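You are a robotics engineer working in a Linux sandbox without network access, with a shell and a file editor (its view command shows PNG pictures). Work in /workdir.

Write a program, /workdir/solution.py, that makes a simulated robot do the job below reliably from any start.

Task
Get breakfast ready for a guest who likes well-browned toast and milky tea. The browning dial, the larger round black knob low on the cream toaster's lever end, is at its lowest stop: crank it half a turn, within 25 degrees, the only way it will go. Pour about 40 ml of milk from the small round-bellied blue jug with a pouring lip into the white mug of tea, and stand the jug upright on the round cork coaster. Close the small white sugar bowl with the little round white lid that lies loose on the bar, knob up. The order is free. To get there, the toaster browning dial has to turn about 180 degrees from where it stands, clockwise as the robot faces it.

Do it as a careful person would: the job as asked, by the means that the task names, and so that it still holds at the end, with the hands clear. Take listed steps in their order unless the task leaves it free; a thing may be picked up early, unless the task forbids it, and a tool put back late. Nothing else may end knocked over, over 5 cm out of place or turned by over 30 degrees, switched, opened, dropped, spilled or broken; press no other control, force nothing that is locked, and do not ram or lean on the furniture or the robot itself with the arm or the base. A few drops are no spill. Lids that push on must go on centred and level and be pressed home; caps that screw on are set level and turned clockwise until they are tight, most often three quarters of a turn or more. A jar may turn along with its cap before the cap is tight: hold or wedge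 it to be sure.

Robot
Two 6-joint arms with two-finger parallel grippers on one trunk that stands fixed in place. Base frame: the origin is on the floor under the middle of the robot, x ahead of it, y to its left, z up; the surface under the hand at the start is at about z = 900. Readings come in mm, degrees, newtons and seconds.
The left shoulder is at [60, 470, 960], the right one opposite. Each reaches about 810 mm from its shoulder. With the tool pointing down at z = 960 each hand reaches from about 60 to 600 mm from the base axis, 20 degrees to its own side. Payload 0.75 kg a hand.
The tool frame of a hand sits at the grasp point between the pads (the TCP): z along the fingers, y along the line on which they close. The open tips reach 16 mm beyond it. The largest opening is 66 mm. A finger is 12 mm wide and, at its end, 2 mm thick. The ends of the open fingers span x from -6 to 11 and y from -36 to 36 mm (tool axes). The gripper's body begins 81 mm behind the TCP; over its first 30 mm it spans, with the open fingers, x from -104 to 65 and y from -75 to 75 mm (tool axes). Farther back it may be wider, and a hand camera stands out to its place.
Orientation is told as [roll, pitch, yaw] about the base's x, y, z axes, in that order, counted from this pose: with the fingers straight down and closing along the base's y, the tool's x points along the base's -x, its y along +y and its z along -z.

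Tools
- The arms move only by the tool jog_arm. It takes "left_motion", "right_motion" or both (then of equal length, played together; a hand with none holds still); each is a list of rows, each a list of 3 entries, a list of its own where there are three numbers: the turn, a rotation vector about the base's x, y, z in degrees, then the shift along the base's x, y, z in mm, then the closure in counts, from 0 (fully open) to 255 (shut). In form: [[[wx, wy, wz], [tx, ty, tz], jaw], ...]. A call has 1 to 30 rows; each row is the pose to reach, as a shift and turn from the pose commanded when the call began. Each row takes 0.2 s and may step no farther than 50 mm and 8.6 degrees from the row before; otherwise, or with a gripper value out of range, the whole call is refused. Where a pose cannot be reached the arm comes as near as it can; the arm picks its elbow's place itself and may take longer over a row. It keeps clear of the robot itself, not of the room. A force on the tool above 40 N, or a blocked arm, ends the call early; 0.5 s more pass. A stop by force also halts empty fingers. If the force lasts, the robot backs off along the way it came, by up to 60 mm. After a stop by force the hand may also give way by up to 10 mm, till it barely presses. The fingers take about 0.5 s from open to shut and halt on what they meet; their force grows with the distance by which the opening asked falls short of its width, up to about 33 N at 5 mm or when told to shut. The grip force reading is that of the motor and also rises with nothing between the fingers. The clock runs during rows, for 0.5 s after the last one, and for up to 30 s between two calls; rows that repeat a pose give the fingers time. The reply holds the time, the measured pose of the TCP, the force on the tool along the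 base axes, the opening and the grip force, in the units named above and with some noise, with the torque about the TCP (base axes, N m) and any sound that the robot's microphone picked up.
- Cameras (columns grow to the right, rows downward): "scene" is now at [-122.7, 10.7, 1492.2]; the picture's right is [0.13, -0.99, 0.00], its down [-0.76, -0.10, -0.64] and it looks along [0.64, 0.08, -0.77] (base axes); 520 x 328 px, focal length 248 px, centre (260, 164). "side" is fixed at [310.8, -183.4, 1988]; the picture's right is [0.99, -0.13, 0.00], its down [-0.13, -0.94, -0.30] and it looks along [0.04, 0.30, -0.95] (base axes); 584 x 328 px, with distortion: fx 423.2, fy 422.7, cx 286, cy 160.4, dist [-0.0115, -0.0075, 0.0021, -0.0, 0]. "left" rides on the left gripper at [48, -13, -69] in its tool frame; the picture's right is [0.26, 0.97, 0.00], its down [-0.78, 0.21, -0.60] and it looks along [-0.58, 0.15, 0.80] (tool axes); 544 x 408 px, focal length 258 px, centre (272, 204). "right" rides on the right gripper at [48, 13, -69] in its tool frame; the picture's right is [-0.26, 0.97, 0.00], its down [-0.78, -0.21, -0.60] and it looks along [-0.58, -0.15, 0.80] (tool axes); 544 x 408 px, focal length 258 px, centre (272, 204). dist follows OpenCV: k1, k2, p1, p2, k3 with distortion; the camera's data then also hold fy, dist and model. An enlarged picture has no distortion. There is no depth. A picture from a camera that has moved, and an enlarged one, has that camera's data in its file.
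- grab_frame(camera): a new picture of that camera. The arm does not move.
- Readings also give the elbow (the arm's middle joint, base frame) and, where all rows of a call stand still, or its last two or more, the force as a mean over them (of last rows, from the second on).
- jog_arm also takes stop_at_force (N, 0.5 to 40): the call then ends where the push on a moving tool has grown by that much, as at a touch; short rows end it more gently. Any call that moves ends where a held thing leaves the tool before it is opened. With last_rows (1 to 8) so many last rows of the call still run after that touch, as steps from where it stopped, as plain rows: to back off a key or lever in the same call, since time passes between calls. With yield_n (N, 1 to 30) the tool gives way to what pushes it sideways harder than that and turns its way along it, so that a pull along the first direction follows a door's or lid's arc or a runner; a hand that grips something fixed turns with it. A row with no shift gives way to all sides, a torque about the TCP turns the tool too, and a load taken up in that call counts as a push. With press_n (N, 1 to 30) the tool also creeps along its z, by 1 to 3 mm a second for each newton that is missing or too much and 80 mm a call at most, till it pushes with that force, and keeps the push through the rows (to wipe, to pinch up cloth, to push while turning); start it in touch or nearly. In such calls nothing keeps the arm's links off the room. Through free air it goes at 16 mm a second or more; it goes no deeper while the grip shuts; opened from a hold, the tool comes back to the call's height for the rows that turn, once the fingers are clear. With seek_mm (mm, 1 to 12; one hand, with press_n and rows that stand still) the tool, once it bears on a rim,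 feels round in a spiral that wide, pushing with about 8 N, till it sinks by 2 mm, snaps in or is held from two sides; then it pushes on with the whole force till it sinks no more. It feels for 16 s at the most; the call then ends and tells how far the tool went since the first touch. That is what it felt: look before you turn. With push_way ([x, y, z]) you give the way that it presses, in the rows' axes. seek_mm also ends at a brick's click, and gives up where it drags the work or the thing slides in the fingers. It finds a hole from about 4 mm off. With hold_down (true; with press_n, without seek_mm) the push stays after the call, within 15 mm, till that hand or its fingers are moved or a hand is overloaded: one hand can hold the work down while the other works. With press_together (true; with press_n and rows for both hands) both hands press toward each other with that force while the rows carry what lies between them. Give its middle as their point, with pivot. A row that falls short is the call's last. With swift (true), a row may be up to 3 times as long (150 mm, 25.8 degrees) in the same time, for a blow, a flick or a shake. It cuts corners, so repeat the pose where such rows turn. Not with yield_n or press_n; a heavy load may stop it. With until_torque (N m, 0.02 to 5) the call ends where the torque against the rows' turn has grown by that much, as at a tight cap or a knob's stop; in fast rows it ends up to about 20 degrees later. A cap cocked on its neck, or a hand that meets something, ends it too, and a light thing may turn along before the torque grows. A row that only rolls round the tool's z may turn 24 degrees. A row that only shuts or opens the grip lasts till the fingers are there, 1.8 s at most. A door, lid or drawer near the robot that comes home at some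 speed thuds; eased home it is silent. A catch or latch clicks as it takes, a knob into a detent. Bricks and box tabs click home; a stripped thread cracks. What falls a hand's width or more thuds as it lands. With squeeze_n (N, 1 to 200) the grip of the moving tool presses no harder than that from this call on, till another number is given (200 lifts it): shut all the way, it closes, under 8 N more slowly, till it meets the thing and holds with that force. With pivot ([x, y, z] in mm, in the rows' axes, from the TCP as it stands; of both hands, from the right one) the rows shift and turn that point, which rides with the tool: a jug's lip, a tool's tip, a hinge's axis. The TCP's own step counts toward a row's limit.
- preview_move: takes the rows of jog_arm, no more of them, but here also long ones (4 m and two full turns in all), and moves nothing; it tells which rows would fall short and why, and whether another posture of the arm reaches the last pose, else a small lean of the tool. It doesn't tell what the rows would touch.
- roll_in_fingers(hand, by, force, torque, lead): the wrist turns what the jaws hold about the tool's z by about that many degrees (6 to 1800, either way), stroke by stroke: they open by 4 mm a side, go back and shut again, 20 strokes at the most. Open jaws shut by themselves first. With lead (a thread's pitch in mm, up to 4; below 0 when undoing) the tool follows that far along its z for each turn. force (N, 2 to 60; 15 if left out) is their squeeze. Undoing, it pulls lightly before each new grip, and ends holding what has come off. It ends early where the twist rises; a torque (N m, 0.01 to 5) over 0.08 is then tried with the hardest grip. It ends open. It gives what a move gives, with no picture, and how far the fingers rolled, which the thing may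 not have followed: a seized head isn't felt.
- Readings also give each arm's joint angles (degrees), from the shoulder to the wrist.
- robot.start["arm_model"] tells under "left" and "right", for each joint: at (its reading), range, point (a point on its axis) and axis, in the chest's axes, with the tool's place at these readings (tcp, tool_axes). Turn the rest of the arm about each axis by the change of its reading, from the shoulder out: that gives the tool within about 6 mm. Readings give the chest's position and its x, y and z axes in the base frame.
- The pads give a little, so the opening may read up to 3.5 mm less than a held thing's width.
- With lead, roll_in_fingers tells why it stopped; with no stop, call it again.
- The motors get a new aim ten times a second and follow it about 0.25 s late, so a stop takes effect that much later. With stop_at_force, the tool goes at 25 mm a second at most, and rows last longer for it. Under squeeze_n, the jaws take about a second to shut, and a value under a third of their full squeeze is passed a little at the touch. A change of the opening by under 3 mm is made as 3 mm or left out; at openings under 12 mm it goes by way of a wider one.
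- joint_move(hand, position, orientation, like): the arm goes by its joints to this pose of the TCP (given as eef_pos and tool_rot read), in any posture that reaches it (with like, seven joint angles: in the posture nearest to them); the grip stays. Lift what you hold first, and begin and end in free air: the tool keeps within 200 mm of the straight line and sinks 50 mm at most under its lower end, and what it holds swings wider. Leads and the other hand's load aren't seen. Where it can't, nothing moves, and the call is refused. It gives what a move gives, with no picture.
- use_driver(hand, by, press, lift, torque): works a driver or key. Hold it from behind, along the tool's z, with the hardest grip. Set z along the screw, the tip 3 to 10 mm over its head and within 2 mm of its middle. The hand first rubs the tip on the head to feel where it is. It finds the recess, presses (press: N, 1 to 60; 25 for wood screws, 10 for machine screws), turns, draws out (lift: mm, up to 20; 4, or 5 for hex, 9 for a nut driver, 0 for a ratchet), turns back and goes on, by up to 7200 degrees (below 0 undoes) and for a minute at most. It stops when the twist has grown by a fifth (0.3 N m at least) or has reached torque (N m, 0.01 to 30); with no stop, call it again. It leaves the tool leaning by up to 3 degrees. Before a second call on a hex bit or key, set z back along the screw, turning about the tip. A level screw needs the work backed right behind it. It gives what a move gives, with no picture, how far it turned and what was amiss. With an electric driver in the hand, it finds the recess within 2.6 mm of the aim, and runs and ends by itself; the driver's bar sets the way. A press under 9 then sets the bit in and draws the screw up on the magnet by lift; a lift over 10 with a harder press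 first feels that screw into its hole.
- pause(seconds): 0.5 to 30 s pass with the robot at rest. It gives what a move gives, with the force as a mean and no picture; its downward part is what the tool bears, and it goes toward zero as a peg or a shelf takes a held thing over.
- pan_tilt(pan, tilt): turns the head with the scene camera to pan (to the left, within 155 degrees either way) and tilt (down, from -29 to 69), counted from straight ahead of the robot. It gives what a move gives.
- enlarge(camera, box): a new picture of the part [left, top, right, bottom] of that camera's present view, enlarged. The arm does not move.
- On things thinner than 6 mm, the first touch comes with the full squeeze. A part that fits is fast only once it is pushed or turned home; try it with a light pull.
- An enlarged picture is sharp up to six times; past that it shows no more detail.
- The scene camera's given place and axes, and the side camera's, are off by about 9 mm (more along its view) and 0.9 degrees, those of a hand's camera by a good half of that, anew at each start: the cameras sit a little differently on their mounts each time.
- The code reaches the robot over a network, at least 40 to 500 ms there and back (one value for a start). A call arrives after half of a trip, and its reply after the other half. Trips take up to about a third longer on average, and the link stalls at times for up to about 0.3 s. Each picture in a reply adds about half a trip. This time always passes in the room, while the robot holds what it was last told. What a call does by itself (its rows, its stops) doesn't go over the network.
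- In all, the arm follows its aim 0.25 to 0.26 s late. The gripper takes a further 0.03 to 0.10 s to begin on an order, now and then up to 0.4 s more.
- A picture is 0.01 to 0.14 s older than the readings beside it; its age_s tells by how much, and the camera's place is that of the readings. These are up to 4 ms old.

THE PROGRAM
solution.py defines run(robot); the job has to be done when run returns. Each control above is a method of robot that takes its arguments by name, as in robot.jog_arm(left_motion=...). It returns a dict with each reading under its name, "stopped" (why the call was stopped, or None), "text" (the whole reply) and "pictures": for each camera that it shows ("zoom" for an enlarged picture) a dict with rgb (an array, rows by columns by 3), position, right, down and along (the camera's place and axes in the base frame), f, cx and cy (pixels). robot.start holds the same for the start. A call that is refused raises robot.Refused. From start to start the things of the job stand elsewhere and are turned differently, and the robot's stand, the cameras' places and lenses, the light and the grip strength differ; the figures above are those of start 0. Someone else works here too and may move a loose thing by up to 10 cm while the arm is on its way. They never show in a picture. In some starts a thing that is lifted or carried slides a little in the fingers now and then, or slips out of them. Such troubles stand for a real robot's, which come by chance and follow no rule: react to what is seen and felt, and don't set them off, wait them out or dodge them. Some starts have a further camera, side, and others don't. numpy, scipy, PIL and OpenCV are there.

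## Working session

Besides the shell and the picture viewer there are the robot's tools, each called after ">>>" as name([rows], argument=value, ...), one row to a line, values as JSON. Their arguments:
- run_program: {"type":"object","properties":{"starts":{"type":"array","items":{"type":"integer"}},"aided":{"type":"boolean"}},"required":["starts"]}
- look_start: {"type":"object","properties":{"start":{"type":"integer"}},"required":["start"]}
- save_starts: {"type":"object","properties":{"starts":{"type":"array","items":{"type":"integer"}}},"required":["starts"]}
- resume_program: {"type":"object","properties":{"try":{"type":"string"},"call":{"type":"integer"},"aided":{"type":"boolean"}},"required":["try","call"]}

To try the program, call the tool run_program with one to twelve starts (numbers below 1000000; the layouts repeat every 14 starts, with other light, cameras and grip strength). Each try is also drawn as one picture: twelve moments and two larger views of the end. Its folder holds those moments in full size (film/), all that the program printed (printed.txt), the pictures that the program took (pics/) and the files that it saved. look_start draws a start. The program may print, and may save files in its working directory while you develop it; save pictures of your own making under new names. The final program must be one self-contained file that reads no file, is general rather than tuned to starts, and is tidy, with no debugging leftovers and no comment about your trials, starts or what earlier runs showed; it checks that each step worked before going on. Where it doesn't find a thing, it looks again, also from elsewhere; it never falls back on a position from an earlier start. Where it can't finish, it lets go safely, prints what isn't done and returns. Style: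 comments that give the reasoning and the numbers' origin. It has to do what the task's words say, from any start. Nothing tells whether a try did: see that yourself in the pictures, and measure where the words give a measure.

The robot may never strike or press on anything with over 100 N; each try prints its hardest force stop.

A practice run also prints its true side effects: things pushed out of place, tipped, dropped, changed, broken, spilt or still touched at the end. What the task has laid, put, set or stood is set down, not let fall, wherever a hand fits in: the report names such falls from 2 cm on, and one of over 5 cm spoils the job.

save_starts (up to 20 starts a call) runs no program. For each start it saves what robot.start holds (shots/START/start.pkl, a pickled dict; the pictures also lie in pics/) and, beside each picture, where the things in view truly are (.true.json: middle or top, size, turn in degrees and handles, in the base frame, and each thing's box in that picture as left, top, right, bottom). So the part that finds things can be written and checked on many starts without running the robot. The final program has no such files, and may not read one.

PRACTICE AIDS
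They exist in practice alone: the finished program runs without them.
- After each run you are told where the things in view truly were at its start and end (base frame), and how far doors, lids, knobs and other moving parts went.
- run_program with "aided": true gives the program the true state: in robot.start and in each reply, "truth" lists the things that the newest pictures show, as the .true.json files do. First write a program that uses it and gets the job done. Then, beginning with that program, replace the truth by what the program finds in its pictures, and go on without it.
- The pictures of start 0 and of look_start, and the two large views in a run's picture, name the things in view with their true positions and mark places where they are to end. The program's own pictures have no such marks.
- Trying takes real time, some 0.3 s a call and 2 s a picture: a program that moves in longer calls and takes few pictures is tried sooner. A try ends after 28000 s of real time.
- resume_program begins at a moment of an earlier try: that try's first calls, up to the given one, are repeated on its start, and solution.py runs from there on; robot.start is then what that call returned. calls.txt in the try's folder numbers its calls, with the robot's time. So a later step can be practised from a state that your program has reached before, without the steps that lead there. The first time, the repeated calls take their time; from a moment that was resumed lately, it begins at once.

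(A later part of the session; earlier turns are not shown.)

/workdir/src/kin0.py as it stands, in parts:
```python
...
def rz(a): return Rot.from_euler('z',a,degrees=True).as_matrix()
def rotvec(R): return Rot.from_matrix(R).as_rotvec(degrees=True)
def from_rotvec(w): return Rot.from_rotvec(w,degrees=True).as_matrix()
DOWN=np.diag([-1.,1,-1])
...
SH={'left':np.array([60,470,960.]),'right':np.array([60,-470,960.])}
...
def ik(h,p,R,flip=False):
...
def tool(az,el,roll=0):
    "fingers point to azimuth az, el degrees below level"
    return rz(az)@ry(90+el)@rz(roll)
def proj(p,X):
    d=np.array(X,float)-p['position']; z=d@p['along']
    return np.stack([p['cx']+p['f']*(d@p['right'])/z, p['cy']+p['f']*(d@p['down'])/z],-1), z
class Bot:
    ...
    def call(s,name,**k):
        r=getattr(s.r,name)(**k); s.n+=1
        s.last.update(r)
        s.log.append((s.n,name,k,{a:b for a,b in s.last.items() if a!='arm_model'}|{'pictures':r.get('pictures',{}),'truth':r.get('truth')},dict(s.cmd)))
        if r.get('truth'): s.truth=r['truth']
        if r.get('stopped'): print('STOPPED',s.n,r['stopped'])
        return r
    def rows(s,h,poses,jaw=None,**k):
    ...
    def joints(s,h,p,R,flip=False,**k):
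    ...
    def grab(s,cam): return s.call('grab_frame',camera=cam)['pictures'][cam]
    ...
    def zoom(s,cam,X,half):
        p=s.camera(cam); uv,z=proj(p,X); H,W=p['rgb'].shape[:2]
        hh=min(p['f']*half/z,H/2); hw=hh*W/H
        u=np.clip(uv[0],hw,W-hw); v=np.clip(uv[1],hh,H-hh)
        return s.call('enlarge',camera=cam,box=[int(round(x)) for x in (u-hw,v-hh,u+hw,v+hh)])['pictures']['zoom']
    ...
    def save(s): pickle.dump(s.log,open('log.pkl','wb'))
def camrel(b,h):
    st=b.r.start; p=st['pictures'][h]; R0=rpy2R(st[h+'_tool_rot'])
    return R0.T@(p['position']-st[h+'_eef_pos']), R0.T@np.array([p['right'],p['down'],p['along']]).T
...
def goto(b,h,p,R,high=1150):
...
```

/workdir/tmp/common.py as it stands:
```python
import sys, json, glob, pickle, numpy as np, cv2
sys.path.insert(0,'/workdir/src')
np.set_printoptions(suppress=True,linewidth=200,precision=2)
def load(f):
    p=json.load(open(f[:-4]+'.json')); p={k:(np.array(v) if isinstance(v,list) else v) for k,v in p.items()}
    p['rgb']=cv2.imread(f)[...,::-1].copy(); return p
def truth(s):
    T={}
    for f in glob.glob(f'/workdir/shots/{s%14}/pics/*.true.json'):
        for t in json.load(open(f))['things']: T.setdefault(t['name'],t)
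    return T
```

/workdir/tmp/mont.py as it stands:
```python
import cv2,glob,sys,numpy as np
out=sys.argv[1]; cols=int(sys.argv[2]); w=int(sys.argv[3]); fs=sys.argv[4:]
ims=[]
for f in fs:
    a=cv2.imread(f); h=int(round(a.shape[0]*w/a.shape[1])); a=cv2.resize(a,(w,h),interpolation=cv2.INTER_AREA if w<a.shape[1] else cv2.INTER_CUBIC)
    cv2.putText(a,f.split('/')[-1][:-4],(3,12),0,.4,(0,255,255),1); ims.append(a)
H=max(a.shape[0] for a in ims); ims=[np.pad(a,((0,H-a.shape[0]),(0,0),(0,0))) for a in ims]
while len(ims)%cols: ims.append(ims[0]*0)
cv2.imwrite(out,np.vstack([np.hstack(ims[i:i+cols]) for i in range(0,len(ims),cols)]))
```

View /workdir/tmp/a.png

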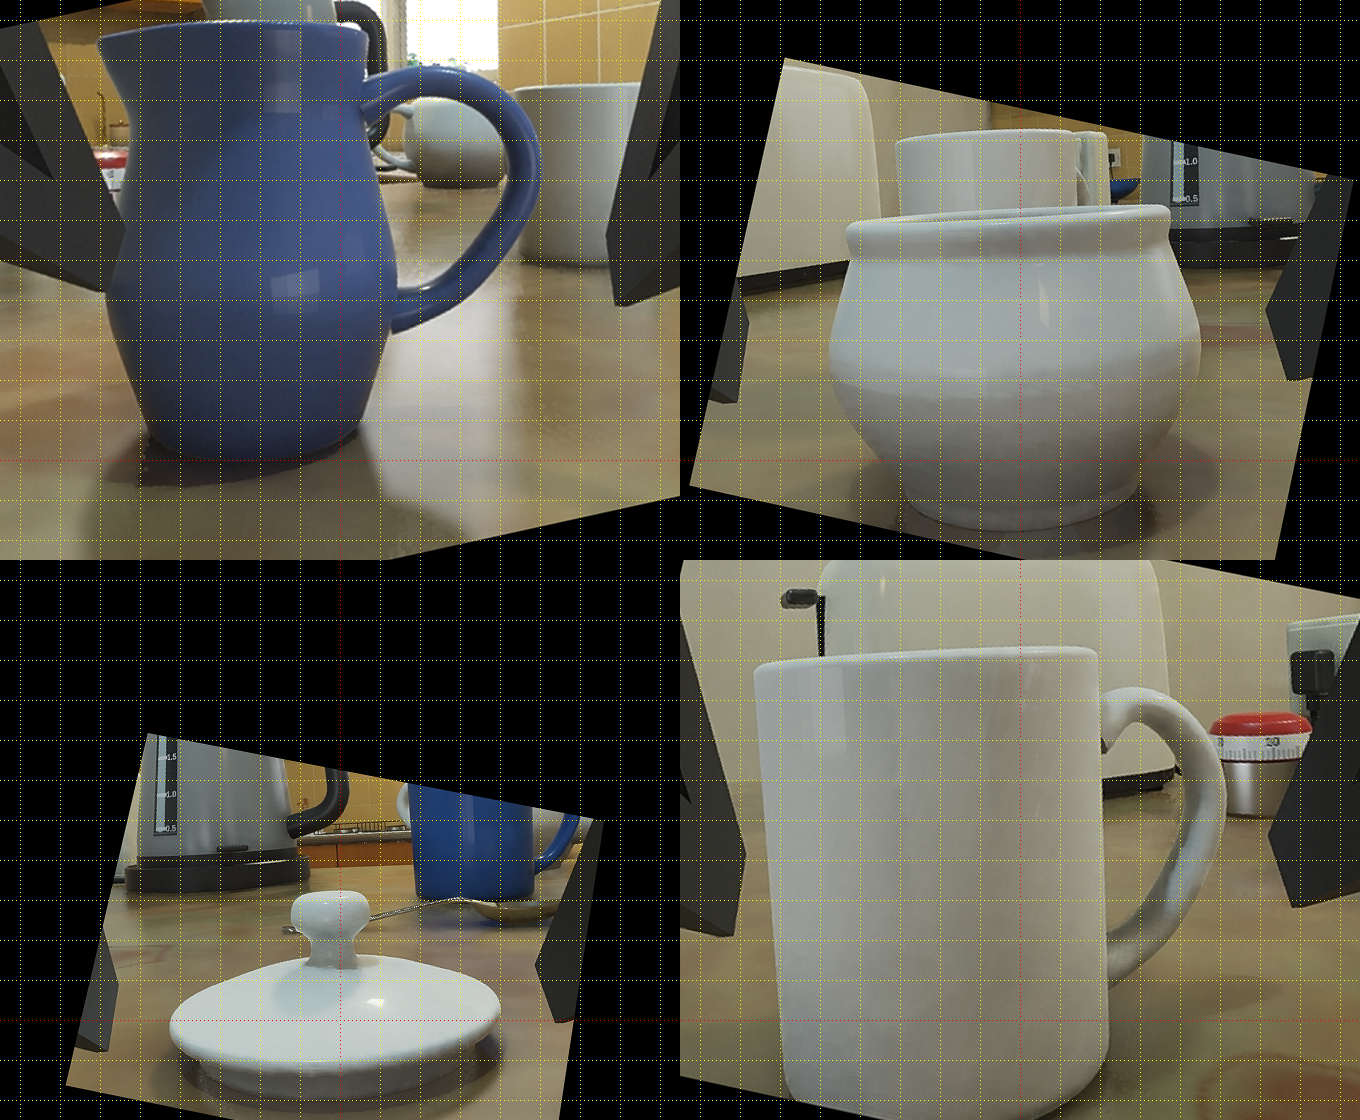

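```bash
cd /workdir; cat > src/vis0.py <<'E'
import cv2
from scipy.interpolate import PchipInterpolator, CubicSpline

def unit(v): 
    v=np.asarray(v,float); return v/np.linalg.norm(v,axis=-1,keepdims=True)

def smooth(points,n=5,kind=PchipInterpolator):
    points=np.asarray(points,float)
    s=np.r_[0,np.cumsum(np.linalg.norm(np.diff(points,axis=0),axis=1)**.7)]
    t=np.interp(np.arange((len(points)-1)*n+1)/n,np.arange(len(points)),s)
    return kind(s,points)(t)

class Shape:
    def __init__(s,profile,handle=None,tube=(4,5.5),lip=None,tint=(0,0,0),n=5):
        s.profile=smooth(profile,n); s.lip=lip; s.tint=np.array(tint,float); s.tube=tube
        r,z=s.profile.T[...,None]; a=np.radians(np.arange(0,361,5.))[None]
        s.height=z.max(); r=r+s.bulge(a,z)*np.clip(r/20,0,1)
        s.grids=[np.stack([r*np.cos(a),r*np.sin(a),z+0*a],-1)]
        s.handle=None
        if handle is not None:
            c=smooth(handle,8,CubicSpline); t=unit(np.gradient(c,axis=0)); a=np.radians(np.arange(0,361,20.))[None,:,None]
            s.handle=c; C=np.c_[c[:,0],0*c[:,0],c[:,1]][:,None]; N=np.c_[-t[:,1],0*t[:,0],t[:,0]][:,None]
            s.grids.append(C+N*tube[0]*np.cos(a)+np.array([0,1,0])*tube[1]*np.sin(a))
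        s.normals=[unit(np.cross(np.gradient(g,axis=1),np.gradient(g,axis=0))+1e-9) for g in s.grids]
        s.solid=np.zeros((600,400),np.uint8)
        cv2.fillPoly(s.solid,[np.round(np.r_[s.profile,[[0,s.profile[-1,1]],[0,s.profile[0,1]]]]*4*16).astype(np.int32)],1,shift=4)
        if handle is not None:
            m=np.ones((600,400),np.uint8); cv2.polylines(m,[np.round(c*4*16).astype(np.int32)],False,0,shift=4)
            s.hdist=cv2.distanceTransform(m,cv2.DIST_L2,5)/4
    def bulge(s,a,z):
        if s.lip is None: return 0*a*z
        A,wid,z0,pw=s.lip
        off=np.degrees(np.abs(np.abs((a+np.pi)%(2*np.pi)-np.pi)-np.pi))
        return A*np.exp(-(off/wid)**2)*np.clip((z-z0)/(100-z0),0,1.2)**pw
    def inside(s,X):
        x,y,z=np.moveaxis(X,-1,0); r=np.hypot(x,y)
        if s.lip is not None: r=np.maximum(r-s.bulge(np.arctan2(y,x),z),0)
        j=np.clip(np.round(z*4),0,599).astype(int)
        hit=(s.solid[j,np.clip(np.round(r*4),0,399).astype(int)]>0)
        if s.handle is not None:
            hit|=(s.hdist[j,np.clip(np.round(x*4),0,399).astype(int)]/s.tube[0])**2+(y/s.tube[1])**2<1
        return hit&(z>=0)
    def contour(s,eye,gap=2.,index=False):
        P=[];N=[];I=[]
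        for k,(g,n) in enumerate(zip(s.grids,s.normals)):
            f=np.einsum('ijk,ijk->ij',n,g-eye)
            for di,dj in ((1,0),(0,1)):
                a=f[:f.shape[0]-di,:f.shape[1]-dj]; b=f[di:,dj:]
                i,j=np.nonzero(a*b<0); t=(a[i,j]/(a[i,j]-b[i,j]))[:,None]
                P.append(g[i,j]*(1-t)+g[i+di,j+dj]*t); N.append(n[i,j]*(1-t)+n[i+di,j+dj]*t)
                I.append(np.c_[0*i+k,i,j,i+di,j+dj,t])
        P=np.vstack(P);N=unit(np.vstack(N));I=np.vstack(I)
        _,k=np.unique(np.round(P/gap).astype(int)@[1,1000,1000000],return_index=True); P,N,I=P[k],N[k],I[k]
        d=unit(eye-P); steps=np.r_[.5,np.arange(2,130,2.)][:,None,None]
        seen=~s.inside(P+N*.7+d*steps).any(0)
        P,N,I,d=P[seen],N[seen],I[seen],d[seen]
        outer=~s.inside(P+N*1.2-d*steps).any(0)
        return (P,N,outer,I) if index else (P,N,outer)

def axes(p): return np.array([p['right'],p['down'],p['along']]).T
def features(p):
    if 'feat' not in p:
        g=np.log(cv2.GaussianBlur(p['rgb'].astype(np.float32),(0,0),.8)+20)
        r,gg,b=np.moveaxis(g,-1,0)
        p['feat']=np.dstack([(r+gg+b)/3,1.5*(b-r),1.5*(gg-(r+b)/2)]).astype(np.float32)
    return p['feat']
def project_edges(p,X,N):
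    uv,z=proj(p,X); A=axes(p)
    n=unit((N@A)[:,:2]+1e-9)
    g=(n[:,:1]*(p['f']*A[:,0]-(uv[:,:1]-p['cx'])*A[:,2])+n[:,1:]*(p['f']*A[:,1]-(uv[:,1:]-p['cy'])*A[:,2]))/z[:,None]
    return uv,n,g
def search(p,uv,n,reach,tint,outer):
    F=features(p); H,W=F.shape[:2]
    st=max(.5,reach/16); s=np.arange(-reach-st,reach+1.5*st,st); t=np.c_[-n[:,1],n[:,0]]
    prof=0
    for k in (-1.5,0,1.5):
        q=(uv[:,None]-.5+s[None,:,None]*n[:,None]+k*t[:,None]).astype(np.float32)
        prof=prof+cv2.remap(F,q[...,0],q[...,1],cv2.INTER_LINEAR,borderMode=cv2.BORDER_REPLICATE)/3
    d=(prof[:,:-2]-prof[:,2:])/(2*st); s=s[1:-1]
    m=np.linalg.norm(d,axis=-1)
    if np.any(tint):
        agree=d@unit(tint)/(m+1e-6)
        m=np.where(outer[:,None],m*(.55+.45*np.clip(agree*2,-1,1)),m)
    peak=np.zeros_like(m,bool); peak[:,1:-1]=(m[:,1:-1]>=m[:,:-2])&(m[:,1:-1]>m[:,2:])
    score=peak*np.sqrt(m)*np.exp(-.5*(s/(.8*reach))**2)
    k=np.clip(score.argmax(1),1,len(s)-2); i=np.arange(len(k))
    a,b,c=m[i,k-1],m[i,k],m[i,k+1]
    off=s[k]+st*np.clip(.5*(a-c)/np.minimum(a-2*b+c,-1e-9),-.5,.5)
    w=np.clip((b-.008)/.03,0,1)*peak[i,k]
    w*=(uv[:,0]>3)&(uv[:,0]<W-3)&(uv[:,1]>3)&(uv[:,1]<H-3)
    if p.get('hidden') is not None:
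        w*=p['hidden'][np.clip(uv[:,1],0,H-1).astype(int),np.clip(uv[:,0],0,W-1).astype(int)]==0
    return off,w
def shift_search(p,uv,n,reach,tint,outer):
    F=features(p); k=max(1,int(round(reach/20))); F=cv2.GaussianBlur(F,(0,0),.8*k)[::k,::k]
    gy,gx=np.gradient(F,axis=(0,1)); m=int(reach/k)+1
    if p.get('hidden') is not None: h=p['hidden'][::k,::k]>0; gx[h]=0; gy[h]=0
    gx,gy=[np.pad(a,((2*m,2*m),(2*m,2*m),(0,0))) for a in (gx,gy)]
    S=np.zeros((2*m+1,2*m+1))
    for (u,v),(a,b),o in zip(np.round((uv-.5)/k).astype(int)+m,n,outer):
        if u<0 or v<0 or u+2*m>=gx.shape[1] or v+2*m>=gx.shape[0]: continue
        X,Y=gx[v:v+2*m+1,u:u+2*m+1],gy[v:v+2*m+1,u:u+2*m+1]
        d=-(a*X+b*Y); e=np.linalg.norm(d,axis=-1); c=np.linalg.norm(a*Y-b*X,axis=-1)
        sc=e*e/(e*e+4*c*c+.03**2)
        if o and np.any(tint): sc=sc*(.55+.45*np.clip(2*(d@unit(tint))/(e+1e-6),-1,1))
        S+=sc
    j,i=np.unravel_index(S.argmax(),S.shape)
    return np.array([i-m,j-m])*k,S.max()/len(uv)
def fit(shape,pics,t,R,sig,reach=(4,3,2,1.5,1,1),coarse=0,prior=None):
    t=np.array(t,float); t0,R0=prior or (t.copy(),R.copy())
    if coarse:
        p=pics[0]; P,N,o=shape.contour(R.T@(p['position']-t),3.); uv,n,g=project_edges(p,P@R.T+t,N@R.T)
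        z=(t+R[:,2]*shape.height/2-p['position'])@p['along']
        d,sc=shift_search(p,uv,n,coarse*p['f']/z,shape.tint,o); t+=axes(p)[:,:2]@d*z/p['f']
    for L in reach:
        J=[];r=[];w=[]
        for p in pics:
            P,N,o=shape.contour(R.T@(p['position']-t)); X=P@R.T; uv,n,g=project_edges(p,X+t,N@R.T)
            k=np.linalg.norm(g,axis=1); off,ww=search(p,uv,n,max(2.,L*np.median(k)),shape.tint,o)
            J.append(np.c_[g,np.radians(np.cross(X,g))]/k[:,None]); r.append(off/k); w.append(ww)
        J,r,w=np.vstack(J),np.concatenate(r),np.concatenate(w)
        e=np.r_[t0-t,rotvec(R0@R.T)]; W=1/np.array(sig,float)**2; x=np.zeros(6)
        for sc in (L/2,L/3,L/4,L/4):
            ww=w/(1+((r-J@x)/sc)**2)**2/max(sc,.5)**2/4
            Hs=(J.T*ww)@J+np.diag(W); x=np.linalg.solve(Hs,(J.T*ww)@r+W*e)
        t=t+x[:3]; R=from_rotvec(x[3:])@R
    return t,R,float(np.mean(w*(np.abs(r-J@x)<.6))),np.sqrt(np.diag(np.linalg.inv(Hs)))
def draw(p,items,scale=1):
    im=cv2.resize(p['rgb'],None,fx=scale,fy=scale,interpolation=cv2.INTER_CUBIC)
    for shape,t,R in items:
        P,N,o=shape.contour(R.T@(p['position']-t)); uv,_=proj(p,P@R.T+t)
        for (u,v),oo in zip(uv*scale-.5,o):
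            if abs(u)<5000 and abs(v)<5000: cv2.circle(im,(int(round(u)),int(round(v))),1 if scale>1 else 0,(255,0,0) if oo else (0,255,0),-1)
    return im
E
cat > tmp/models.py <<'E'
from common import *
exec(open('/workdir/src/kin0.py').read()); exec(open('/workdir/src/vis0.py').read())
M={
'milk jug':dict(profile=[(20,0),(25,0),(27,2),(31,11),(35,21),(37.5,34),(36,47),(31.5,62),(29.3,73),(29,82),(29.8,91),(31,98.2),(30.6,99.5),(29.4,100),(28.2,99.5),(27.8,98.2),(26.6,91),(25.8,82),(26.1,73),(28.3,62),(32.8,47),(34.3,34),(31.8,21),(24,5)],
  handle=[(27,76),(35,82),(48,87),(66,80),(73.5,62),(67,42),(52,28),(33,24)],tube=(4,5.5),lip=(7.5,25,70,1.6),tint=(0,1,0)),
'mug':dict(profile=[(25,0),(33,0),(36,2),(37.3,6),(38,45),(38.7,85),(39,93),(38.5,94.5),(37,95),(35.5,94.5),(35,93),(34.7,85),(34,45),(33,10)],
  handle=[(36,74),(44,78),(55,79),(68,70),(73,54),(68,36),(54,22),(36,17)],tube=(4,6),tint=(1,.7,0)),
'sugar bowl':dict(profile=[(20,0),(27,0),(28,1),(29,4.5),(35,12),(42,23),(44.5,34),(43,46),(39.5,55),(38.3,58),(39,62.5),(38.3,64.3),(36.5,65),(34.8,64.3),(34.2,62.5),(34.3,58),(36,53),(40,40)],tint=(1,.7,0)),
'sugar bowl lid':dict(profile=[(28,0),(32,0),(33,1),(33,6),(34,7),(38,7),(39,8.5),(38,10.3),(30,13.5),(18,17),(8,19),(6,20.5),(5.3,23.5),(7,27),(9.3,31),(8.3,34.5),(5,36),(0,36)],tint=(1,.7,0)),
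'coaster':dict(profile=[(40,0),(49,0),(50,1),(50,5),(49,6),(40,6)],tint=(1,-.5,0)),
}
OFF={'milk jug':20.,'mug':19.}
def true_pose(T,n):
    t=T[n]; R=rz(t['yaw']); return np.array([*t['centre'][:2],900.])-R[:,0]*OFF.get(n,0),R
E
cat > tmp/f1.py <<'E'
from models import *
D=[(1,'004_start1',f,n) for f,n in (('006','milk jug'),('013','milk jug'),('020','milk jug'),('041','coaster'),('052','sugar bowl'),('059','sugar bowl'),('066','sugar bowl lid'),('074','sugar bowl lid'),('081','mug'))]
D+=[(0,'002_start0',f'{k+j:03d}',n) for k in (1,7) for j,n in enumerate(('milk jug','mug','sugar bowl','sugar bowl lid','coaster'))]
if __name__=='__main__':
  import time
  out=[]
  for s,run,f,n in D:
    p=load(f'/workdir/runs/{run}/pics/{f}_zoom.png'); t0,R0=true_pose(truth(s),n); sh=Shape(**M[n]); a=time.time()
    t,R,q,sd=fit(sh,[p],t0,R0,[15,15,15,4,4,4] if s else [15,15,15,1,1,1],reach=(6,5,4,3,2,1.5,1,1),coarse=25)
    print(f,n,t-t0,rotvec(R@R0.T),round(q,2),sd,round(time.time()-a,2)); cv2.imwrite(f'/workdir/tmp/o_{s}{f}.png',draw(p,[(sh,t,R)],2)[...,::-1])
E
cd tmp; rm -f o_*; python3 f1.py; python3 mont.py a.png 3 600 o_1*.png
```

```text
006 milk jug [3.76 0.46 6.12] [-0.49  0.59 -0.06] 0.61 [0.83 0.73 0.26 0.7  1.02 3.37] 0.07
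013 milk jug [  0.19 -14.61  -2.26] [-2.99  1.44 -0.13] 0.75 [0.37 0.44 0.47 0.37 0.31 2.44] 0.08
020 milk jug [  3.66 -14.71   7.03] [-2.88 -0.56 -0.21] 0.7 [0.37 0.44 0.27 0.32 0.32 2.87] 0.07
041 coaster [  4.87 -11.66  -6.43] [-3.65  0.44  0.  ] 0.91 [0.31 0.25 0.93 1.07 1.19 3.95] 0.03
052 sugar bowl [-4.64 -3.14 -2.7 ] [-2.3  -2.17  0.  ] 0.75 [0.53 0.45 0.14 0.35 0.35 3.99] 0.05
059 sugar bowl [-1.92 -4.88  0.94] [-0.19 -0.96 -0.  ] 0.76 [0.65 0.54 0.4  0.59 0.57 4.  ] 0.04
066 sugar bowl lid [-4.27 -0.35 -3.34] [-2.91 -0.99 -0.  ] 0.9 [0.81 0.34 0.24 0.38 0.57 3.99] 0.04
074 sugar bowl lid [-3.47 -3.32  0.66] [-0.87 -0.5   0.02] 0.75 [0.43 0.2  0.6  0.73 0.77 3.98] 0.03
081 mug [-0.87 -6.9  -3.92] [ 0.02 -3.15 -0.  ] 0.77 [0.38 0.75 0.37 0.73 0.36 3.99] 0.05
001 milk jug [-1.5  -7.79 -4.65] [-0.29  0.42  0.02] 0.76 [1.49 0.72 1.77 0.27 0.29 0.97] 0.06
002 mug [-5.75 -5.83 -0.93] [-0.12 -0.12  0.  ] 0.86 [1.75 0.46 1.54 0.32 0.29 1.  ] 0.04
003 sugar bowl [-2.18 -4.84 -2.1 ] [0.15 0.08 0.  ] 0.59 [2.   0.67 2.22 0.62 0.43 1.  ] 0.05
004 sugar bowl lid [-1.09 -6.23 -5.55] [ 0.1  -0.01  0.  ] 0.7 [4.72 0.81 4.25 0.5  0.63 1.  ] 0.04
005 coaster [  9.23  -4.99 -13.36] [-0.15  0.13 -0.  ] 0.88 [2.51 1.84 2.87 0.49 0.47 1.  ] 0.03
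007 milk jug [-7.96  2.48 -2.4 ] [-0.14  0.4   0.04] 0.83 [0.41 1.21 3.44 0.38 0.28 0.94] 0.07
008 mug [-9.45 -1.55 18.17] [-0.04  0.77 -0.  ] 0.92 [0.57 0.6  3.26 0.24 0.24 1.  ] 0.05
009 sugar bowl [-4.55  0.43 -0.32] [-0.02  0.2  -0.  ] 0.85 [0.51 0.62 2.58 0.55 0.53 1.  ] 0.06
010 sugar bowl lid [-5.59  1.48  2.34] [-0.23 -0.27 -0.  ] 0.85 [0.76 0.42 3.57 0.76 0.74 1.  ] 0.03
011 coaster [-7.36  2.67 -5.66] [-0.16  0.11 -0.  ] 0.8 [0.32 2.3  4.11 0.71 0.74 1.  ] 0.03
```

View /workdir/tmp/a.png

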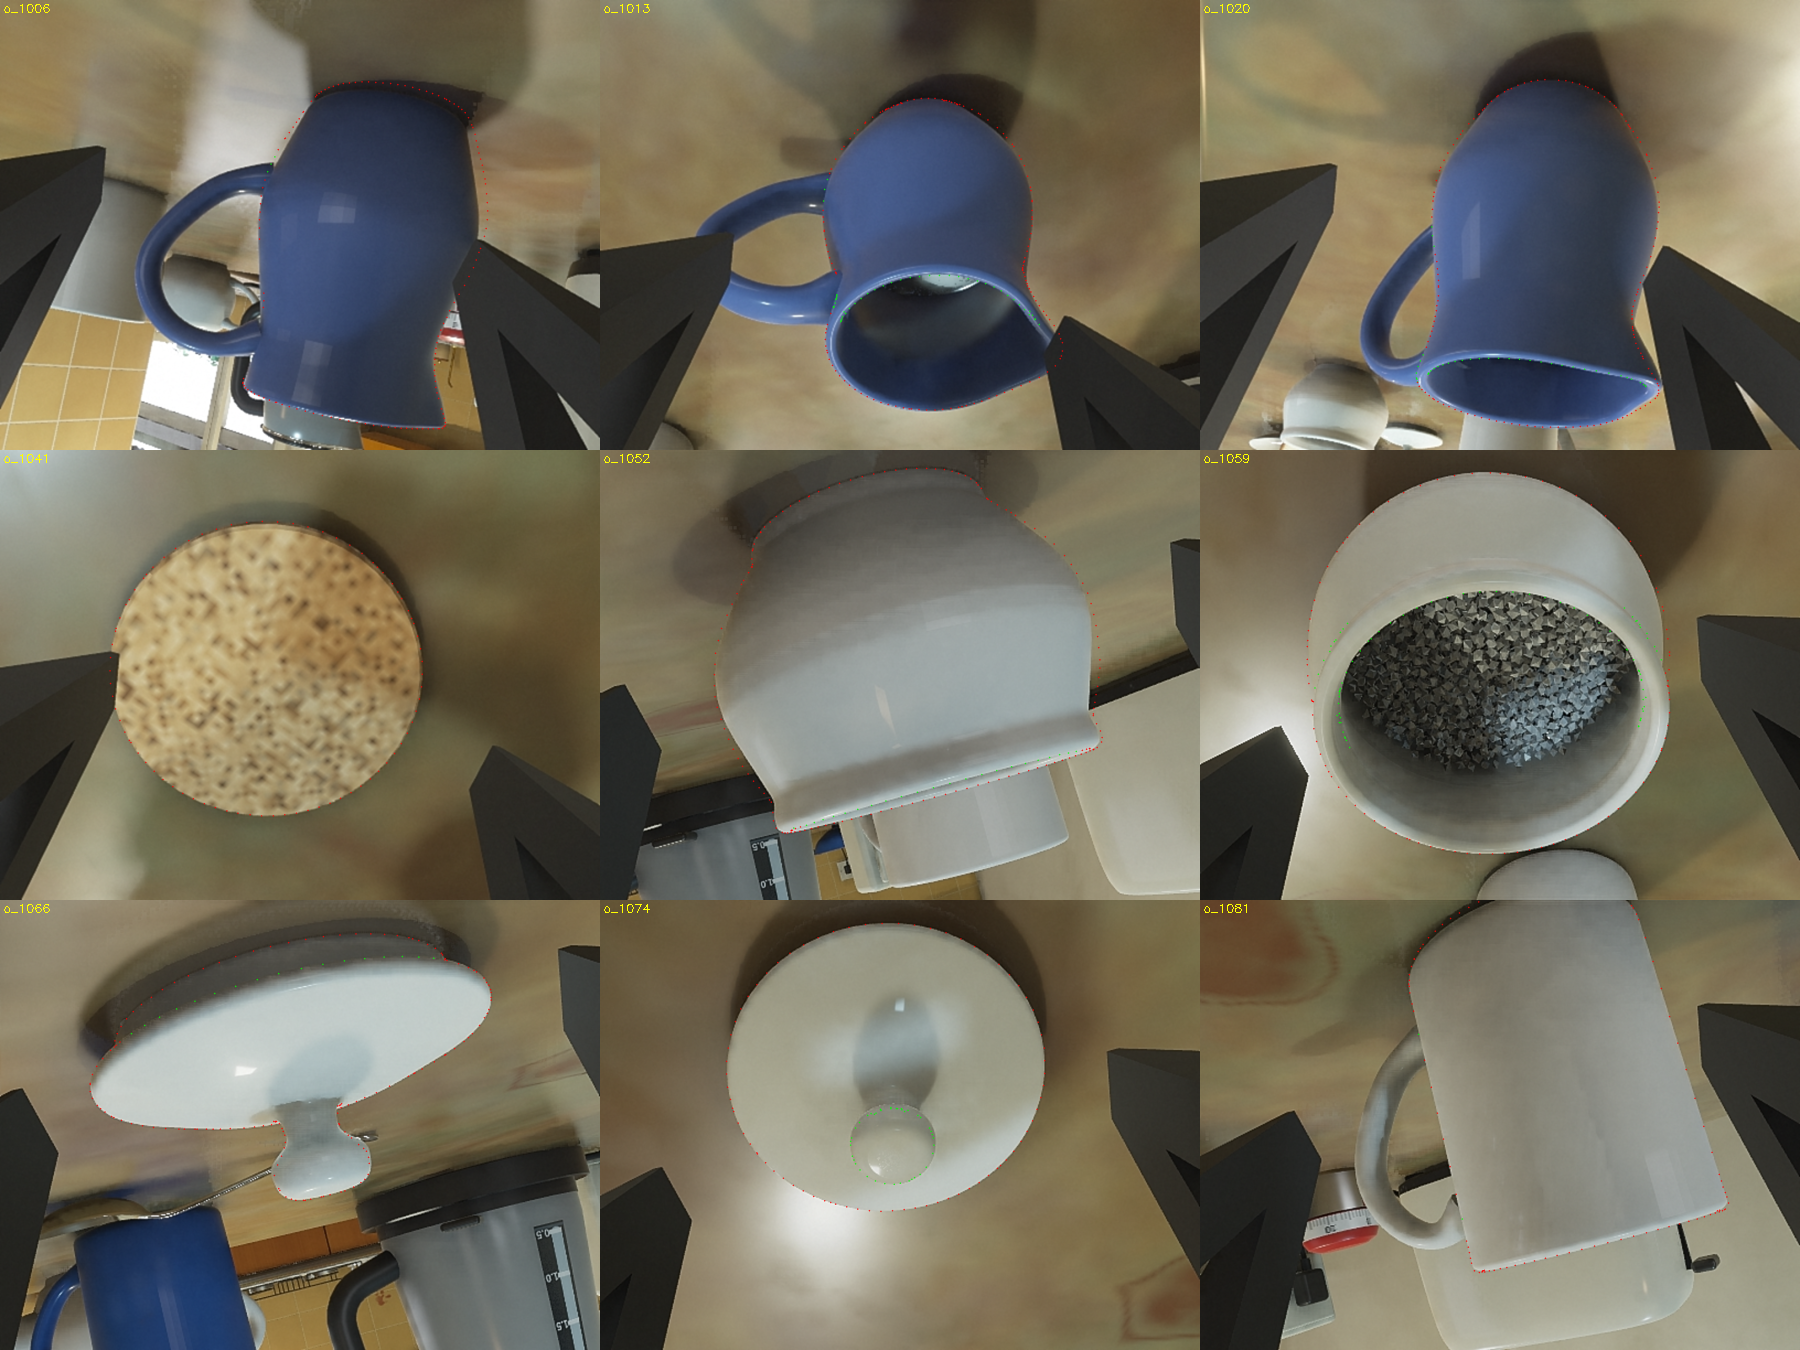

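```bash
cd /workdir; sed -i 's/C+N\*tube\[0\]\*np.cos(a)+np.array/C+N*tube[0]*np.cos(a)-np.array/' src/vis0.py; cd tmp; python3 f1.py | head -3; cd ..
cat > tmp/e3.py <<'E'
def run(robot):
    np.set_printoptions(suppress=True,linewidth=200)
    b=Bot(robot); T={t['name']:np.array(t['centre']) for t in robot.start['truth'][::-1]}
    rng=np.random.default_rng(int(T['mug'][0]))
    try:
        for h,s in (('left',1),('right',-1)): b.joints(h,[280,s*500,1200],DOWN)
        b.call('pan_tilt',pan=0,tilt=42); p=b.grab('scene'); robot.start['pictures']['scene']=p
        for u in (65,195,325):
            b.call('enlarge',camera='scene',box=[u-26,108,u+156,223])
        for n in ('milk jug','mug','sugar bowl','sugar bowl lid','coaster','toaster browning dial'):
            b.zoom('scene',T[n],75); print('scene',n,b.n)
        for h in SH:
            for j in (130,255): b.rows(h,[b.cmd[h]]*3,jaw=j); b.grab(h)
            b.rows(h,[b.cmd[h]]*3,jaw=0)
        for h,names in (('left',['milk jug']*4+['mug']*2),('right',['sugar bowl']*3+['mug']*2+['milk jug'])):
            c,Rc=camrel(b,h)
            for n in names:
                for k in range(300):
                    d=T[n]-SH[h]; az=np.degrees(np.arctan2(d[1],d[0]))
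                    R=tool(az+rng.uniform(-70,70),rng.uniform(45,110),rng.choice([0,0,90,-90,180])+rng.uniform(-30,30))
                    a=R@Rc@[0,-.15,1]; a/=np.linalg.norm(a)
                    C=T[n]-a*rng.uniform(190,260); P=C-R@c; q=ik(h,P,R)
                    if q is None or q[4]<25 or abs(q[3])>100 or abs(q[5])>150 or P[2]<1050 or C[2]<1060 or a[2]>-.5: continue
                    pts=P+np.array([[x,y,z] for x in (-104,65) for y in (-85,85) for z in (-81,-130)]+[[0,0,16]])@R.T
                    D=T['toaster browning dial']
                    if pts[:,2].min()<1025 or pts[:,0].max()>740 or (pts[:,0].max()>D[0]-50 and pts[:,1].max()>D[1]-90 and pts[:,2].min()<1125): continue
                    goto(b,h,P,R,1200); b.grab(h); print(h,n,b.n); break
            goto(b,h,[280,SH[h][1]*1.06,1200],DOWN,1200)
    finally: b.save()
E
cat src/kin0.py tmp/e3.py > solution.py
```

```text
006 milk jug [3.62 2.15 5.75] [ 0.28  0.26 -2.43] 0.52 [1.03 0.71 0.23 0.58 1.04 1.72] 0.08
013 milk jug [  0.27 -14.59  -2.32] [-2.94  1.48  1.2 ] 0.62 [0.36 0.43 0.45 0.33 0.27 0.45] 0.09
020 milk jug [  3.67 -14.73   6.96] [-2.8  -0.53  0.46] 0.67 [0.36 0.44 0.25 0.29 0.28 0.48] 0.08
```

>>> run_program(starts=[0,2,3,5,13], aided=true)

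```text
start 0: the program ran to its end; ended at 128 s after 90 calls; force stops 0; side effects: none; picture: runs/005_start0/film.png
truly, at the start (base frame, mm): sugar bowl lid middle [525.0, -84.0, 918.0], turned -172.0 degrees; sugar bowl middle [348.0, -21.0, 932.0], turned 54.0 degrees; toaster browning dial middle [582.0, 350.0, 938.0], turned to 0.0 degrees (shut 0.0, open 250.0); milk jug middle [361.0, 245.0, 950.0], turned 147.0 degrees; mug middle [495.0, 50.0, 947.0], turned 116.0 degrees; coaster middle [386.0, 408.0, 903.0], turned -71.0 degrees; slice of bread middle [439.0, -430.0, 913.0]; side plate middle [440.0, -430.0, 910.0], turned -90.0 degrees; tealight middle [610.0, -510.0, 908.0], turned -90.0 degrees; toaster cancel button middle [585.0, 410.0, 938.0], slid to -0.0 (shut 0.0, open 2.0)
truly, at the end (base frame, mm): sugar bowl lid middle [525.0, -84.0, 918.0], turned -172.0 degrees; sugar bowl middle [348.0, -21.0, 932.0], turned 54.0 degrees; toaster browning dial middle [582.0, 350.0, 938.0], turned to 0.0 degrees (shut 0.0, open 250.0); milk jug middle [361.0, 245.0, 950.0], turned 147.0 degrees; mug middle [495.0, 50.0, 947.0], turned 116.0 degrees; coaster middle [386.0, 408.0, 903.0], turned -71.0 degrees; slice of bread middle [439.0, -430.0, 913.0]; side plate middle [440.0, -430.0, 910.0], turned -90.0 degrees; toaster cancel button middle [585.0, 410.0, 938.0], slid to -0.0 (shut 0.0, open 2.0); tealight middle [610.0, -510.0, 908.0], turned -90.0 degrees
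truly, parts that move: toaster browning dial turns from 0 (shut) to 250 (open) degrees: 0 at the start, 0 to 0 on the way, 0 at the end; toaster cancel button slides from 0 (shut) to 2 (open) mm: -0 at the start, -0 to -0 on the way, -0 at the end; toaster lever slides from 0 (shut) to 76 (open) mm: -0 at the start, -0 to -0 on the way, -0 at the end; top bar drawer slides from 0 (shut) to 390 (open) mm: 0 at the start, 0 to 0 on the way, 0 at the end; dial turns from 0 (shut) to 355 (open) degrees: 0 at the start, 0 to 0 on the way, 0 at the end; kettle switch turns from 0 (shut) to 14 (open) degrees: 0 at the start, 0 to 0 on the way, 0 at the end
scene milk jug 8
scene mug 9
scene sugar bowl 10
scene sugar bowl lid 11
scene coaster 12
scene toaster browning dial 13
left milk jug 27
left milk jug 32
left milk jug 37
left milk jug 42
left mug 47
left mug 53
right sugar bowl 61
right sugar bowl 66
right sugar bowl 71
right mug 76
right mug 81
right milk jug 86

start 2: the simulator could not run this start; take another

start 3: the program ran to its end; ended at 127 s after 91 calls; force stops 0; side effects: none; picture: runs/005_start3/film.png
truly, at the start (base frame, mm): sugar bowl lid middle [630.0, -250.0, 918.0], turned 73.0 degrees; sugar bowl middle [332.0, -162.0, 932.0], turned -64.0 degrees; toaster browning dial middle [582.0, 200.0, 938.0], turned to 0.0 degrees (shut 0.0, open 250.0); milk jug middle [503.0, 55.0, 950.0], turned 36.0 degrees; mug middle [482.0, -101.0, 947.0], turned 30.0 degrees; coaster middle [350.0, 302.0, 903.0], turned 152.0 degrees; slice of bread middle [439.0, -580.0, 913.0]; side plate middle [440.0, -580.0, 910.0], turned -90.0 degrees; tealight middle [610.0, -660.0, 908.0], turned -90.0 degrees
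truly, at the end (base frame, mm): sugar bowl lid middle [630.0, -250.0, 918.0], turned 73.0 degrees; sugar bowl middle [332.0, -162.0, 932.0], turned -64.0 degrees; toaster browning dial middle [582.0, 200.0, 938.0], turned to 0.0 degrees (shut 0.0, open 250.0); milk jug middle [503.0, 55.0, 950.0], turned 36.0 degrees; mug middle [482.0, -101.0, 947.0], turned 30.0 degrees; coaster middle [350.0, 302.0, 903.0], turned 152.0 degrees; slice of bread middle [439.0, -580.0, 913.0]; side plate middle [440.0, -580.0, 910.0], turned -90.0 degrees
truly, parts that move: toaster browning dial turns from 0 (shut) to 250 (open) degrees: 0 at the start, 0 to 0 on the way, 0 at the end; toaster lever slides from 0 (shut) to 76 (open) mm: -0 at the start, -0 to -0 on the way, -0 at the end; toaster cancel button slides from 0 (shut) to 2 (open) mm: -0 at the start, -0 to -0 on the way, -0 at the end; dial turns from 0 (shut) to 355 (open) degrees: 0 at the start, 0 to 0 on the way, 0 at the end; top bar drawer slides from 0 (shut) to 390 (open) mm: 0 at the start, 0 to 0 on the way, 0 at the end; kettle switch turns from 0 (shut) to 14 (open) degrees: 0 at the start, 0 to 0 on the way, 0 at the end; kettle lid turns from 0 (shut) to 82 (open) degrees: -0 at the start, -0 to -0 on the way, -0 at the end
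scene milk jug 8
scene mug 9
scene sugar bowl 10
scene sugar bowl lid 11
scene coaster 12
scene toaster browning dial 13
left milk jug 27
left milk jug 33
left milk jug 38
left milk jug 43
left mug 47
left mug 52
right sugar bowl 60
right sugar bowl 65
right sugar bowl 70
right mug 76
right mug 81
right milk jug 87

start 5: the simulator could not run this start; take another

start 13: the program ran to its end; ended at 175 s after 92 calls; force stops 0; side effects: none; picture: runs/005_start13/film.png
truly, at the start (base frame, mm): sugar bowl lid middle [512.0, -333.0, 918.0], turned -68.0 degrees; sugar bowl middle [313.0, -274.0, 932.0], turned -117.0 degrees; toaster browning dial middle [532.0, 250.0, 938.0], turned to 0.0 degrees (shut 0.0, open 250.0); milk jug middle [300.0, 45.0, 950.0], turned 81.0 degrees; mug middle [434.0, -116.0, 947.0], turned -121.0 degrees; coaster middle [339.0, 271.0, 903.0], turned 88.0 degrees; slice of bread middle [389.0, -530.0, 913.0]; side plate middle [390.0, -530.0, 910.0], turned -90.0 degrees; tealight middle [560.0, -610.0, 908.0], turned -90.0 degrees; toaster lever middle [641.0, 280.0, 1026.0], slid to -0.0 (shut 0.0, open 76.0); teaspoon middle [615.0, -340.0, 907.0], turned -82.0 degrees
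truly, at the end (base frame, mm): sugar bowl lid middle [512.0, -333.0, 918.0], turned -68.0 degrees; sugar bowl middle [313.0, -274.0, 932.0], turned -117.0 degrees; toaster browning dial middle [532.0, 250.0, 938.0], turned to 0.0 degrees (shut 0.0, open 250.0); milk jug middle [300.0, 45.0, 950.0], turned 81.0 degrees; mug middle [434.0, -116.0, 947.0], turned -121.0 degrees; coaster middle [339.0, 271.0, 903.0], turned 88.0 degrees; slice of bread middle [389.0, -530.0, 913.0]; side plate middle [390.0, -530.0, 910.0], turned -90.0 degrees; toaster cancel button middle [535.0, 310.0, 938.0], slid to -0.0 (shut 0.0, open 2.0); tealight middle [560.0, -610.0, 908.0], turned -90.0 degrees
truly, parts that move: toaster browning dial turns from 0 (shut) to 250 (open) degrees: 0 at the start, 0 to 0 on the way, 0 at the end; toaster lever slides from 0 (shut) to 76 (open) mm: -0 at the start, -0 to -0 on the way, -0 at the end; toaster cancel button slides from 0 (shut) to 2 (open) mm: -0 at the start, -0 to -0 on the way, -0 at the end; top bar drawer slides from 0 (shut) to 390 (open) mm: 0 at the start, 0 to 0 on the way, 0 at the end; dial turns from 0 (shut) to 355 (open) degrees: 0 at the start, 0 to 0 on the way, 0 at the end; kettle switch turns from 0 (shut) to 14 (open) degrees: 0 at the start, 0 to 0 on the way, 0 at the end
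scene milk jug 8
scene mug 9
scene sugar bowl 10
scene sugar bowl lid 11
scene coaster 12
scene toaster browning dial 13
left milk jug 27
left milk jug 32
left milk jug 37
left milk jug 43
left mug 49
left mug 54
right sugar bowl 62
right sugar bowl 67
right sugar bowl 72
right mug 77
right mug 82
right milk jug 88
```

```bash
cd /workdir; ls runs src tmp | tr '\n' ' '; ls runs/005_start0/pics | grep png | tr '\n' ' '; ls -la runs/005_start2 runs/005_start5 2>&1 | head; df -h . | tail -1; python3 tmp/mont.py tmp/a.png 3 544 runs/005_start0/pics/0{05,06,07,08,14}_*.png runs/005_start0/pics/000_left.png $(ls runs/005_start0/pics/*left.png | sed -n 2,3p) $(ls runs/005_start0/pics/*right.png | sed -n 3p)
```

```text
runs: 002_start0 003_start0 004_start1 005_start0 005_start13 005_start2 005_start3 005_start5  src: kin0.py vis0.py  tmp: a.png b.png common.py e1.py e2.py e3.py f1.py m0.png m1.png models.py mont.py o_0001.png o_0002.png o_0003.png o_0004.png o_0005.png o_0007.png o_0008.png o_0009.png o_0010.png o_0011.png o_1006.png o_1013.png o_1020.png o_1041.png o_1052.png o_1059.png o_1066.png o_1074.png o_1081.png prof.py summ.py 000_left.png 000_right.png 000_scene.png 000_side.png 004_scene.png 005_zoom.png 006_zoom.png 007_zoom.png 008_zoom.png 009_zoom.png 010_zoom.png 011_zoom.png 012_zoom.png 013_zoom.png 015_left.png 017_left.png 021_right.png 023_right.png 029_left.png 035_left.png 041_left.png 047_left.png 053_left.png 061_left.png 071_right.png 077_right.png 083_right.png 089_right.png 095_right.png 101_right.png runs/005_start2:
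total 28
drwxr-xr-x  4 agent agent 4096 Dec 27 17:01 .
drwxr-xr-x 10 agent agent 4096 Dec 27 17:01 ..
drwxr-xr-x  2 agent agent 4096 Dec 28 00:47 .link
drwxr-xr-x  2 agent agent 4096 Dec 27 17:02 pics
-rw-r--r--  1 agent agent  285 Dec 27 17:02 printed.txt
-rw-r--r--  1 agent agent 7998 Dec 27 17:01 solution.py

runs/005_start5:
/dev/vda        252G  1.6G   80G   2% /[ WARN:0@0.081] global loadsave.cpp:275 findDecoder imread_('runs/005_start0/pics/014_*.png'): can't open/read file: check file path/integrity
Traceback (most recent call last):
  File "/workdir/tmp/mont.py", line 5, in <module>
    a=cv2.imread(f); h=int(round(a.shape[0]*w/a.shape[1])); a=cv2.resize(a,(w,h),interpolation=cv2.INTER_AREA if w<a.shape[1] else cv2.INTER_CUBIC)
                                 ^^^^^^^
AttributeError: 'NoneType' object has no attribute 'shape'
```

```bash
cd /workdir; cat runs/005_start2/printed.txt; ls -la --time-style=full-iso runs/005_start2/.link runs/005_start2/pics | tail -12; ls -la --time-style=full-iso runs/ runs/005_start5 runs/005_start3 runs/005_start13 runs/005_start0 | grep -v png; ps aux --sort=-%cpu | head -5
```

```text
scene milk jug 8
scene mug 9
scene sugar bowl 10
scene sugar bowl lid 11
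scene coaster 12
scene toaster browning dial 13
left milk jug 27
left milk jug 32
left milk jug 37
left milk jug 43
right sugar bowl 51
no ik right [ 199.14310062 -347.80107644 1200.        ]
right sugar bowl 55
-rw-r--r-- 1 agent agent    197 1970-01-01 00:00:00.000000000 +0000 032_left.json
-rw-r--r-- 1 agent agent 308626 1970-01-01 00:00:00.000000000 +0000 032_left.png
-rw-r--r-- 1 agent agent    196 1970-01-01 00:00:00.000000000 +0000 038_left.json
-rw-r--r-- 1 agent agent 274725 1970-01-01 00:00:00.000000000 +0000 038_left.png
-rw-r--r-- 1 agent agent    195 1970-01-01 00:00:00.000000000 +0000 045_left.json
-rw-r--r-- 1 agent agent 276796 1970-01-01 00:00:00.000000000 +0000 045_left.png
-rw-r--r-- 1 agent agent    197 1970-01-01 00:00:00.000000000 +0000 052_left.json
-rw-r--r-- 1 agent agent 272899 1970-01-01 00:00:00.000000000 +0000 052_left.png
-rw-r--r-- 1 agent agent    198 1970-01-01 00:00:00.000000000 +0000 063_right.json
-rw-r--r-- 1 agent agent 320130 1970-01-01 00:00:00.000000000 +0000 063_right.png
-rw-r--r-- 1 agent agent    199 1970-01-01 00:00:00.000000000 +0000 068_right.json
-rw-r--r-- 1 agent agent 313767 1970-01-01 00:00:00.000000000 +0000 068_right.png
runs/:
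total 40
drwxr-xr-x 10 agent agent 4096 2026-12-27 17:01:21.701328642 +0000 .
drwxr-xr-x  8 agent agent 4096 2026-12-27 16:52:38.629979453 +0000 ..
drwxr-xr-x  4 agent agent 4096 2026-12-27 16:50:19.085300694 +0000 002_start0
drwxr-xr-x  4 agent agent 4096 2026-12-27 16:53:22.245308420 +0000 003_start0
drwxr-xr-x  4 agent agent 4096 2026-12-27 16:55:36.337314076 +0000 004_start1
drwxr-xr-x  4 agent agent 4096 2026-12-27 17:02:37.389331835 +0000 005_start0
drwxr-xr-x  4 agent agent 4096 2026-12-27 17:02:47.501332261 +0000 005_start13
drwxr-xr-x  4 agent agent 4096 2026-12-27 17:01:03.425327872 +0000 005_start2
drwxr-xr-x  4 agent agent 4096 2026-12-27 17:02:27.625331423 +0000 005_start3
drwxr-xr-x  4 agent agent 4096 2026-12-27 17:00:57.197327609 +0000 005_start5

runs/005_start0:
total 17192
drwxr-xr-x  4 agent agent     4096 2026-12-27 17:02:37.389331835 +0000 .
drwxr-xr-x 10 agent agent     4096 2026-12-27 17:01:21.701328642 +0000 ..
-rw-r--r--  1 agent agent     1664 1970-01-01 00:00:00.000000000 +0000 calls.txt
drwxr-xr-x  2 agent agent     4096 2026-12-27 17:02:37.245331829 +0000 film
-rw-r--r--  1 agent agent 16104669 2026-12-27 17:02:31.281331577 +0000 log.pkl
drwxr-xr-x  2 agent agent     4096 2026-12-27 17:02:27.494111261 +0000 pics
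-rw-r--r--  1 agent agent      317 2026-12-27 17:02:27.517331419 +0000 printed.txt
-rw-r--r--  1 agent agent     7998 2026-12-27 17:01:21.708505147 +0000 solution.py

runs/005_start13:
total 17216
drwxr-xr-x  4 agent agent     4096 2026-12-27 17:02:47.501332261 +0000 .
drwxr-xr-x 10 agent agent     4096 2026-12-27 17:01:21.701328642 +0000 ..
-rw-r--r--  1 agent agent     1723 1970-01-01 00:00:00.000000000 +0000 calls.txt
drwxr-xr-x  2 agent agent     4096 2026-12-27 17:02:47.357332255 +0000 film
-rw-r--r--  1 agent agent 16105456 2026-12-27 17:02:40.593331970 +0000 log.pkl
drwxr-xr-x  2 agent agent     4096 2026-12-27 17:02:36.257430469 +0000 pics
-rw-r--r--  1 agent agent      317 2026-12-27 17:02:36.273331788 +0000 printed.txt
-rw-r--r--  1 agent agent     7998 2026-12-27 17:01:02.240016002 +0000 solution.py

runs/005_start3:
total 17216
drwxr-xr-x  4 agent agent     4096 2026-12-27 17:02:27.625331423 +0000 .
drwxr-xr-x 10 agent agent     4096 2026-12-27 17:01:21.701328642 +0000 ..
-rw-r--r--  1 agent agent     1678 1970-01-01 00:00:00.000000000 +0000 calls.txt
drwxr-xr-x  2 agent agent     4096 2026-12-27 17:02:27.469331416 +0000 film
-rw-r--r--  1 agent agent 16091201 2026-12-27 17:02:21.273331155 +0000 log.pkl
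drwxr-xr-x  2 agent agent     4096 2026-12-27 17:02:17.167817115 +0000 pics
-rw-r--r--  1 agent agent      317 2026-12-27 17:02:17.189330983 +0000 printed.txt
-rw-r--r--  1 agent agent     7998 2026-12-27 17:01:02.358861877 +0000 solution.py

runs/005_start5:
total 28
drwxr-xr-x  4 agent agent 4096 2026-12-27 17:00:57.197327609 +0000 .
drwxr-xr-x 10 agent agent 4096 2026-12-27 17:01:21.701328642 +0000 ..
drwxr-xr-x  2 agent agent 4096 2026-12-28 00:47:37.186508602 +0000 .link
drwxr-xr-x  2 agent agent 4096 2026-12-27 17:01:26.852201956 +0000 pics
-rw-r--r--  1 agent agent  227 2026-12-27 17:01:26.861328860 +0000 printed.txt
-rw-r--r--  1 agent agent 7998 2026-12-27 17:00:56.873179314 +0000 solution.py
USER       PID %CPU %MEM    VSZ   RSS TTY      STAT START   TIME COMMAND
root         1  0.1  0.3  64712 12724 ?        S<Ll Dec27   0:55 /process_api --firecracker-init --addr 0.0.0.0:2024 --max-ws-buffer-size 32768 --block-local-connections --log-vsock-port 5002 --control-vsock-port 5001 --listen-vsock-port 2024 --tcp-readiness-only --auth-required
root        11  0.0  0.0      0     0 ?        I    Dec27   0:01 [kworker/0:1-virtio_vsock]
root        47  0.0  0.0      0     0 ?        I    Dec27   0:01 [kworker/1:1-events]
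```

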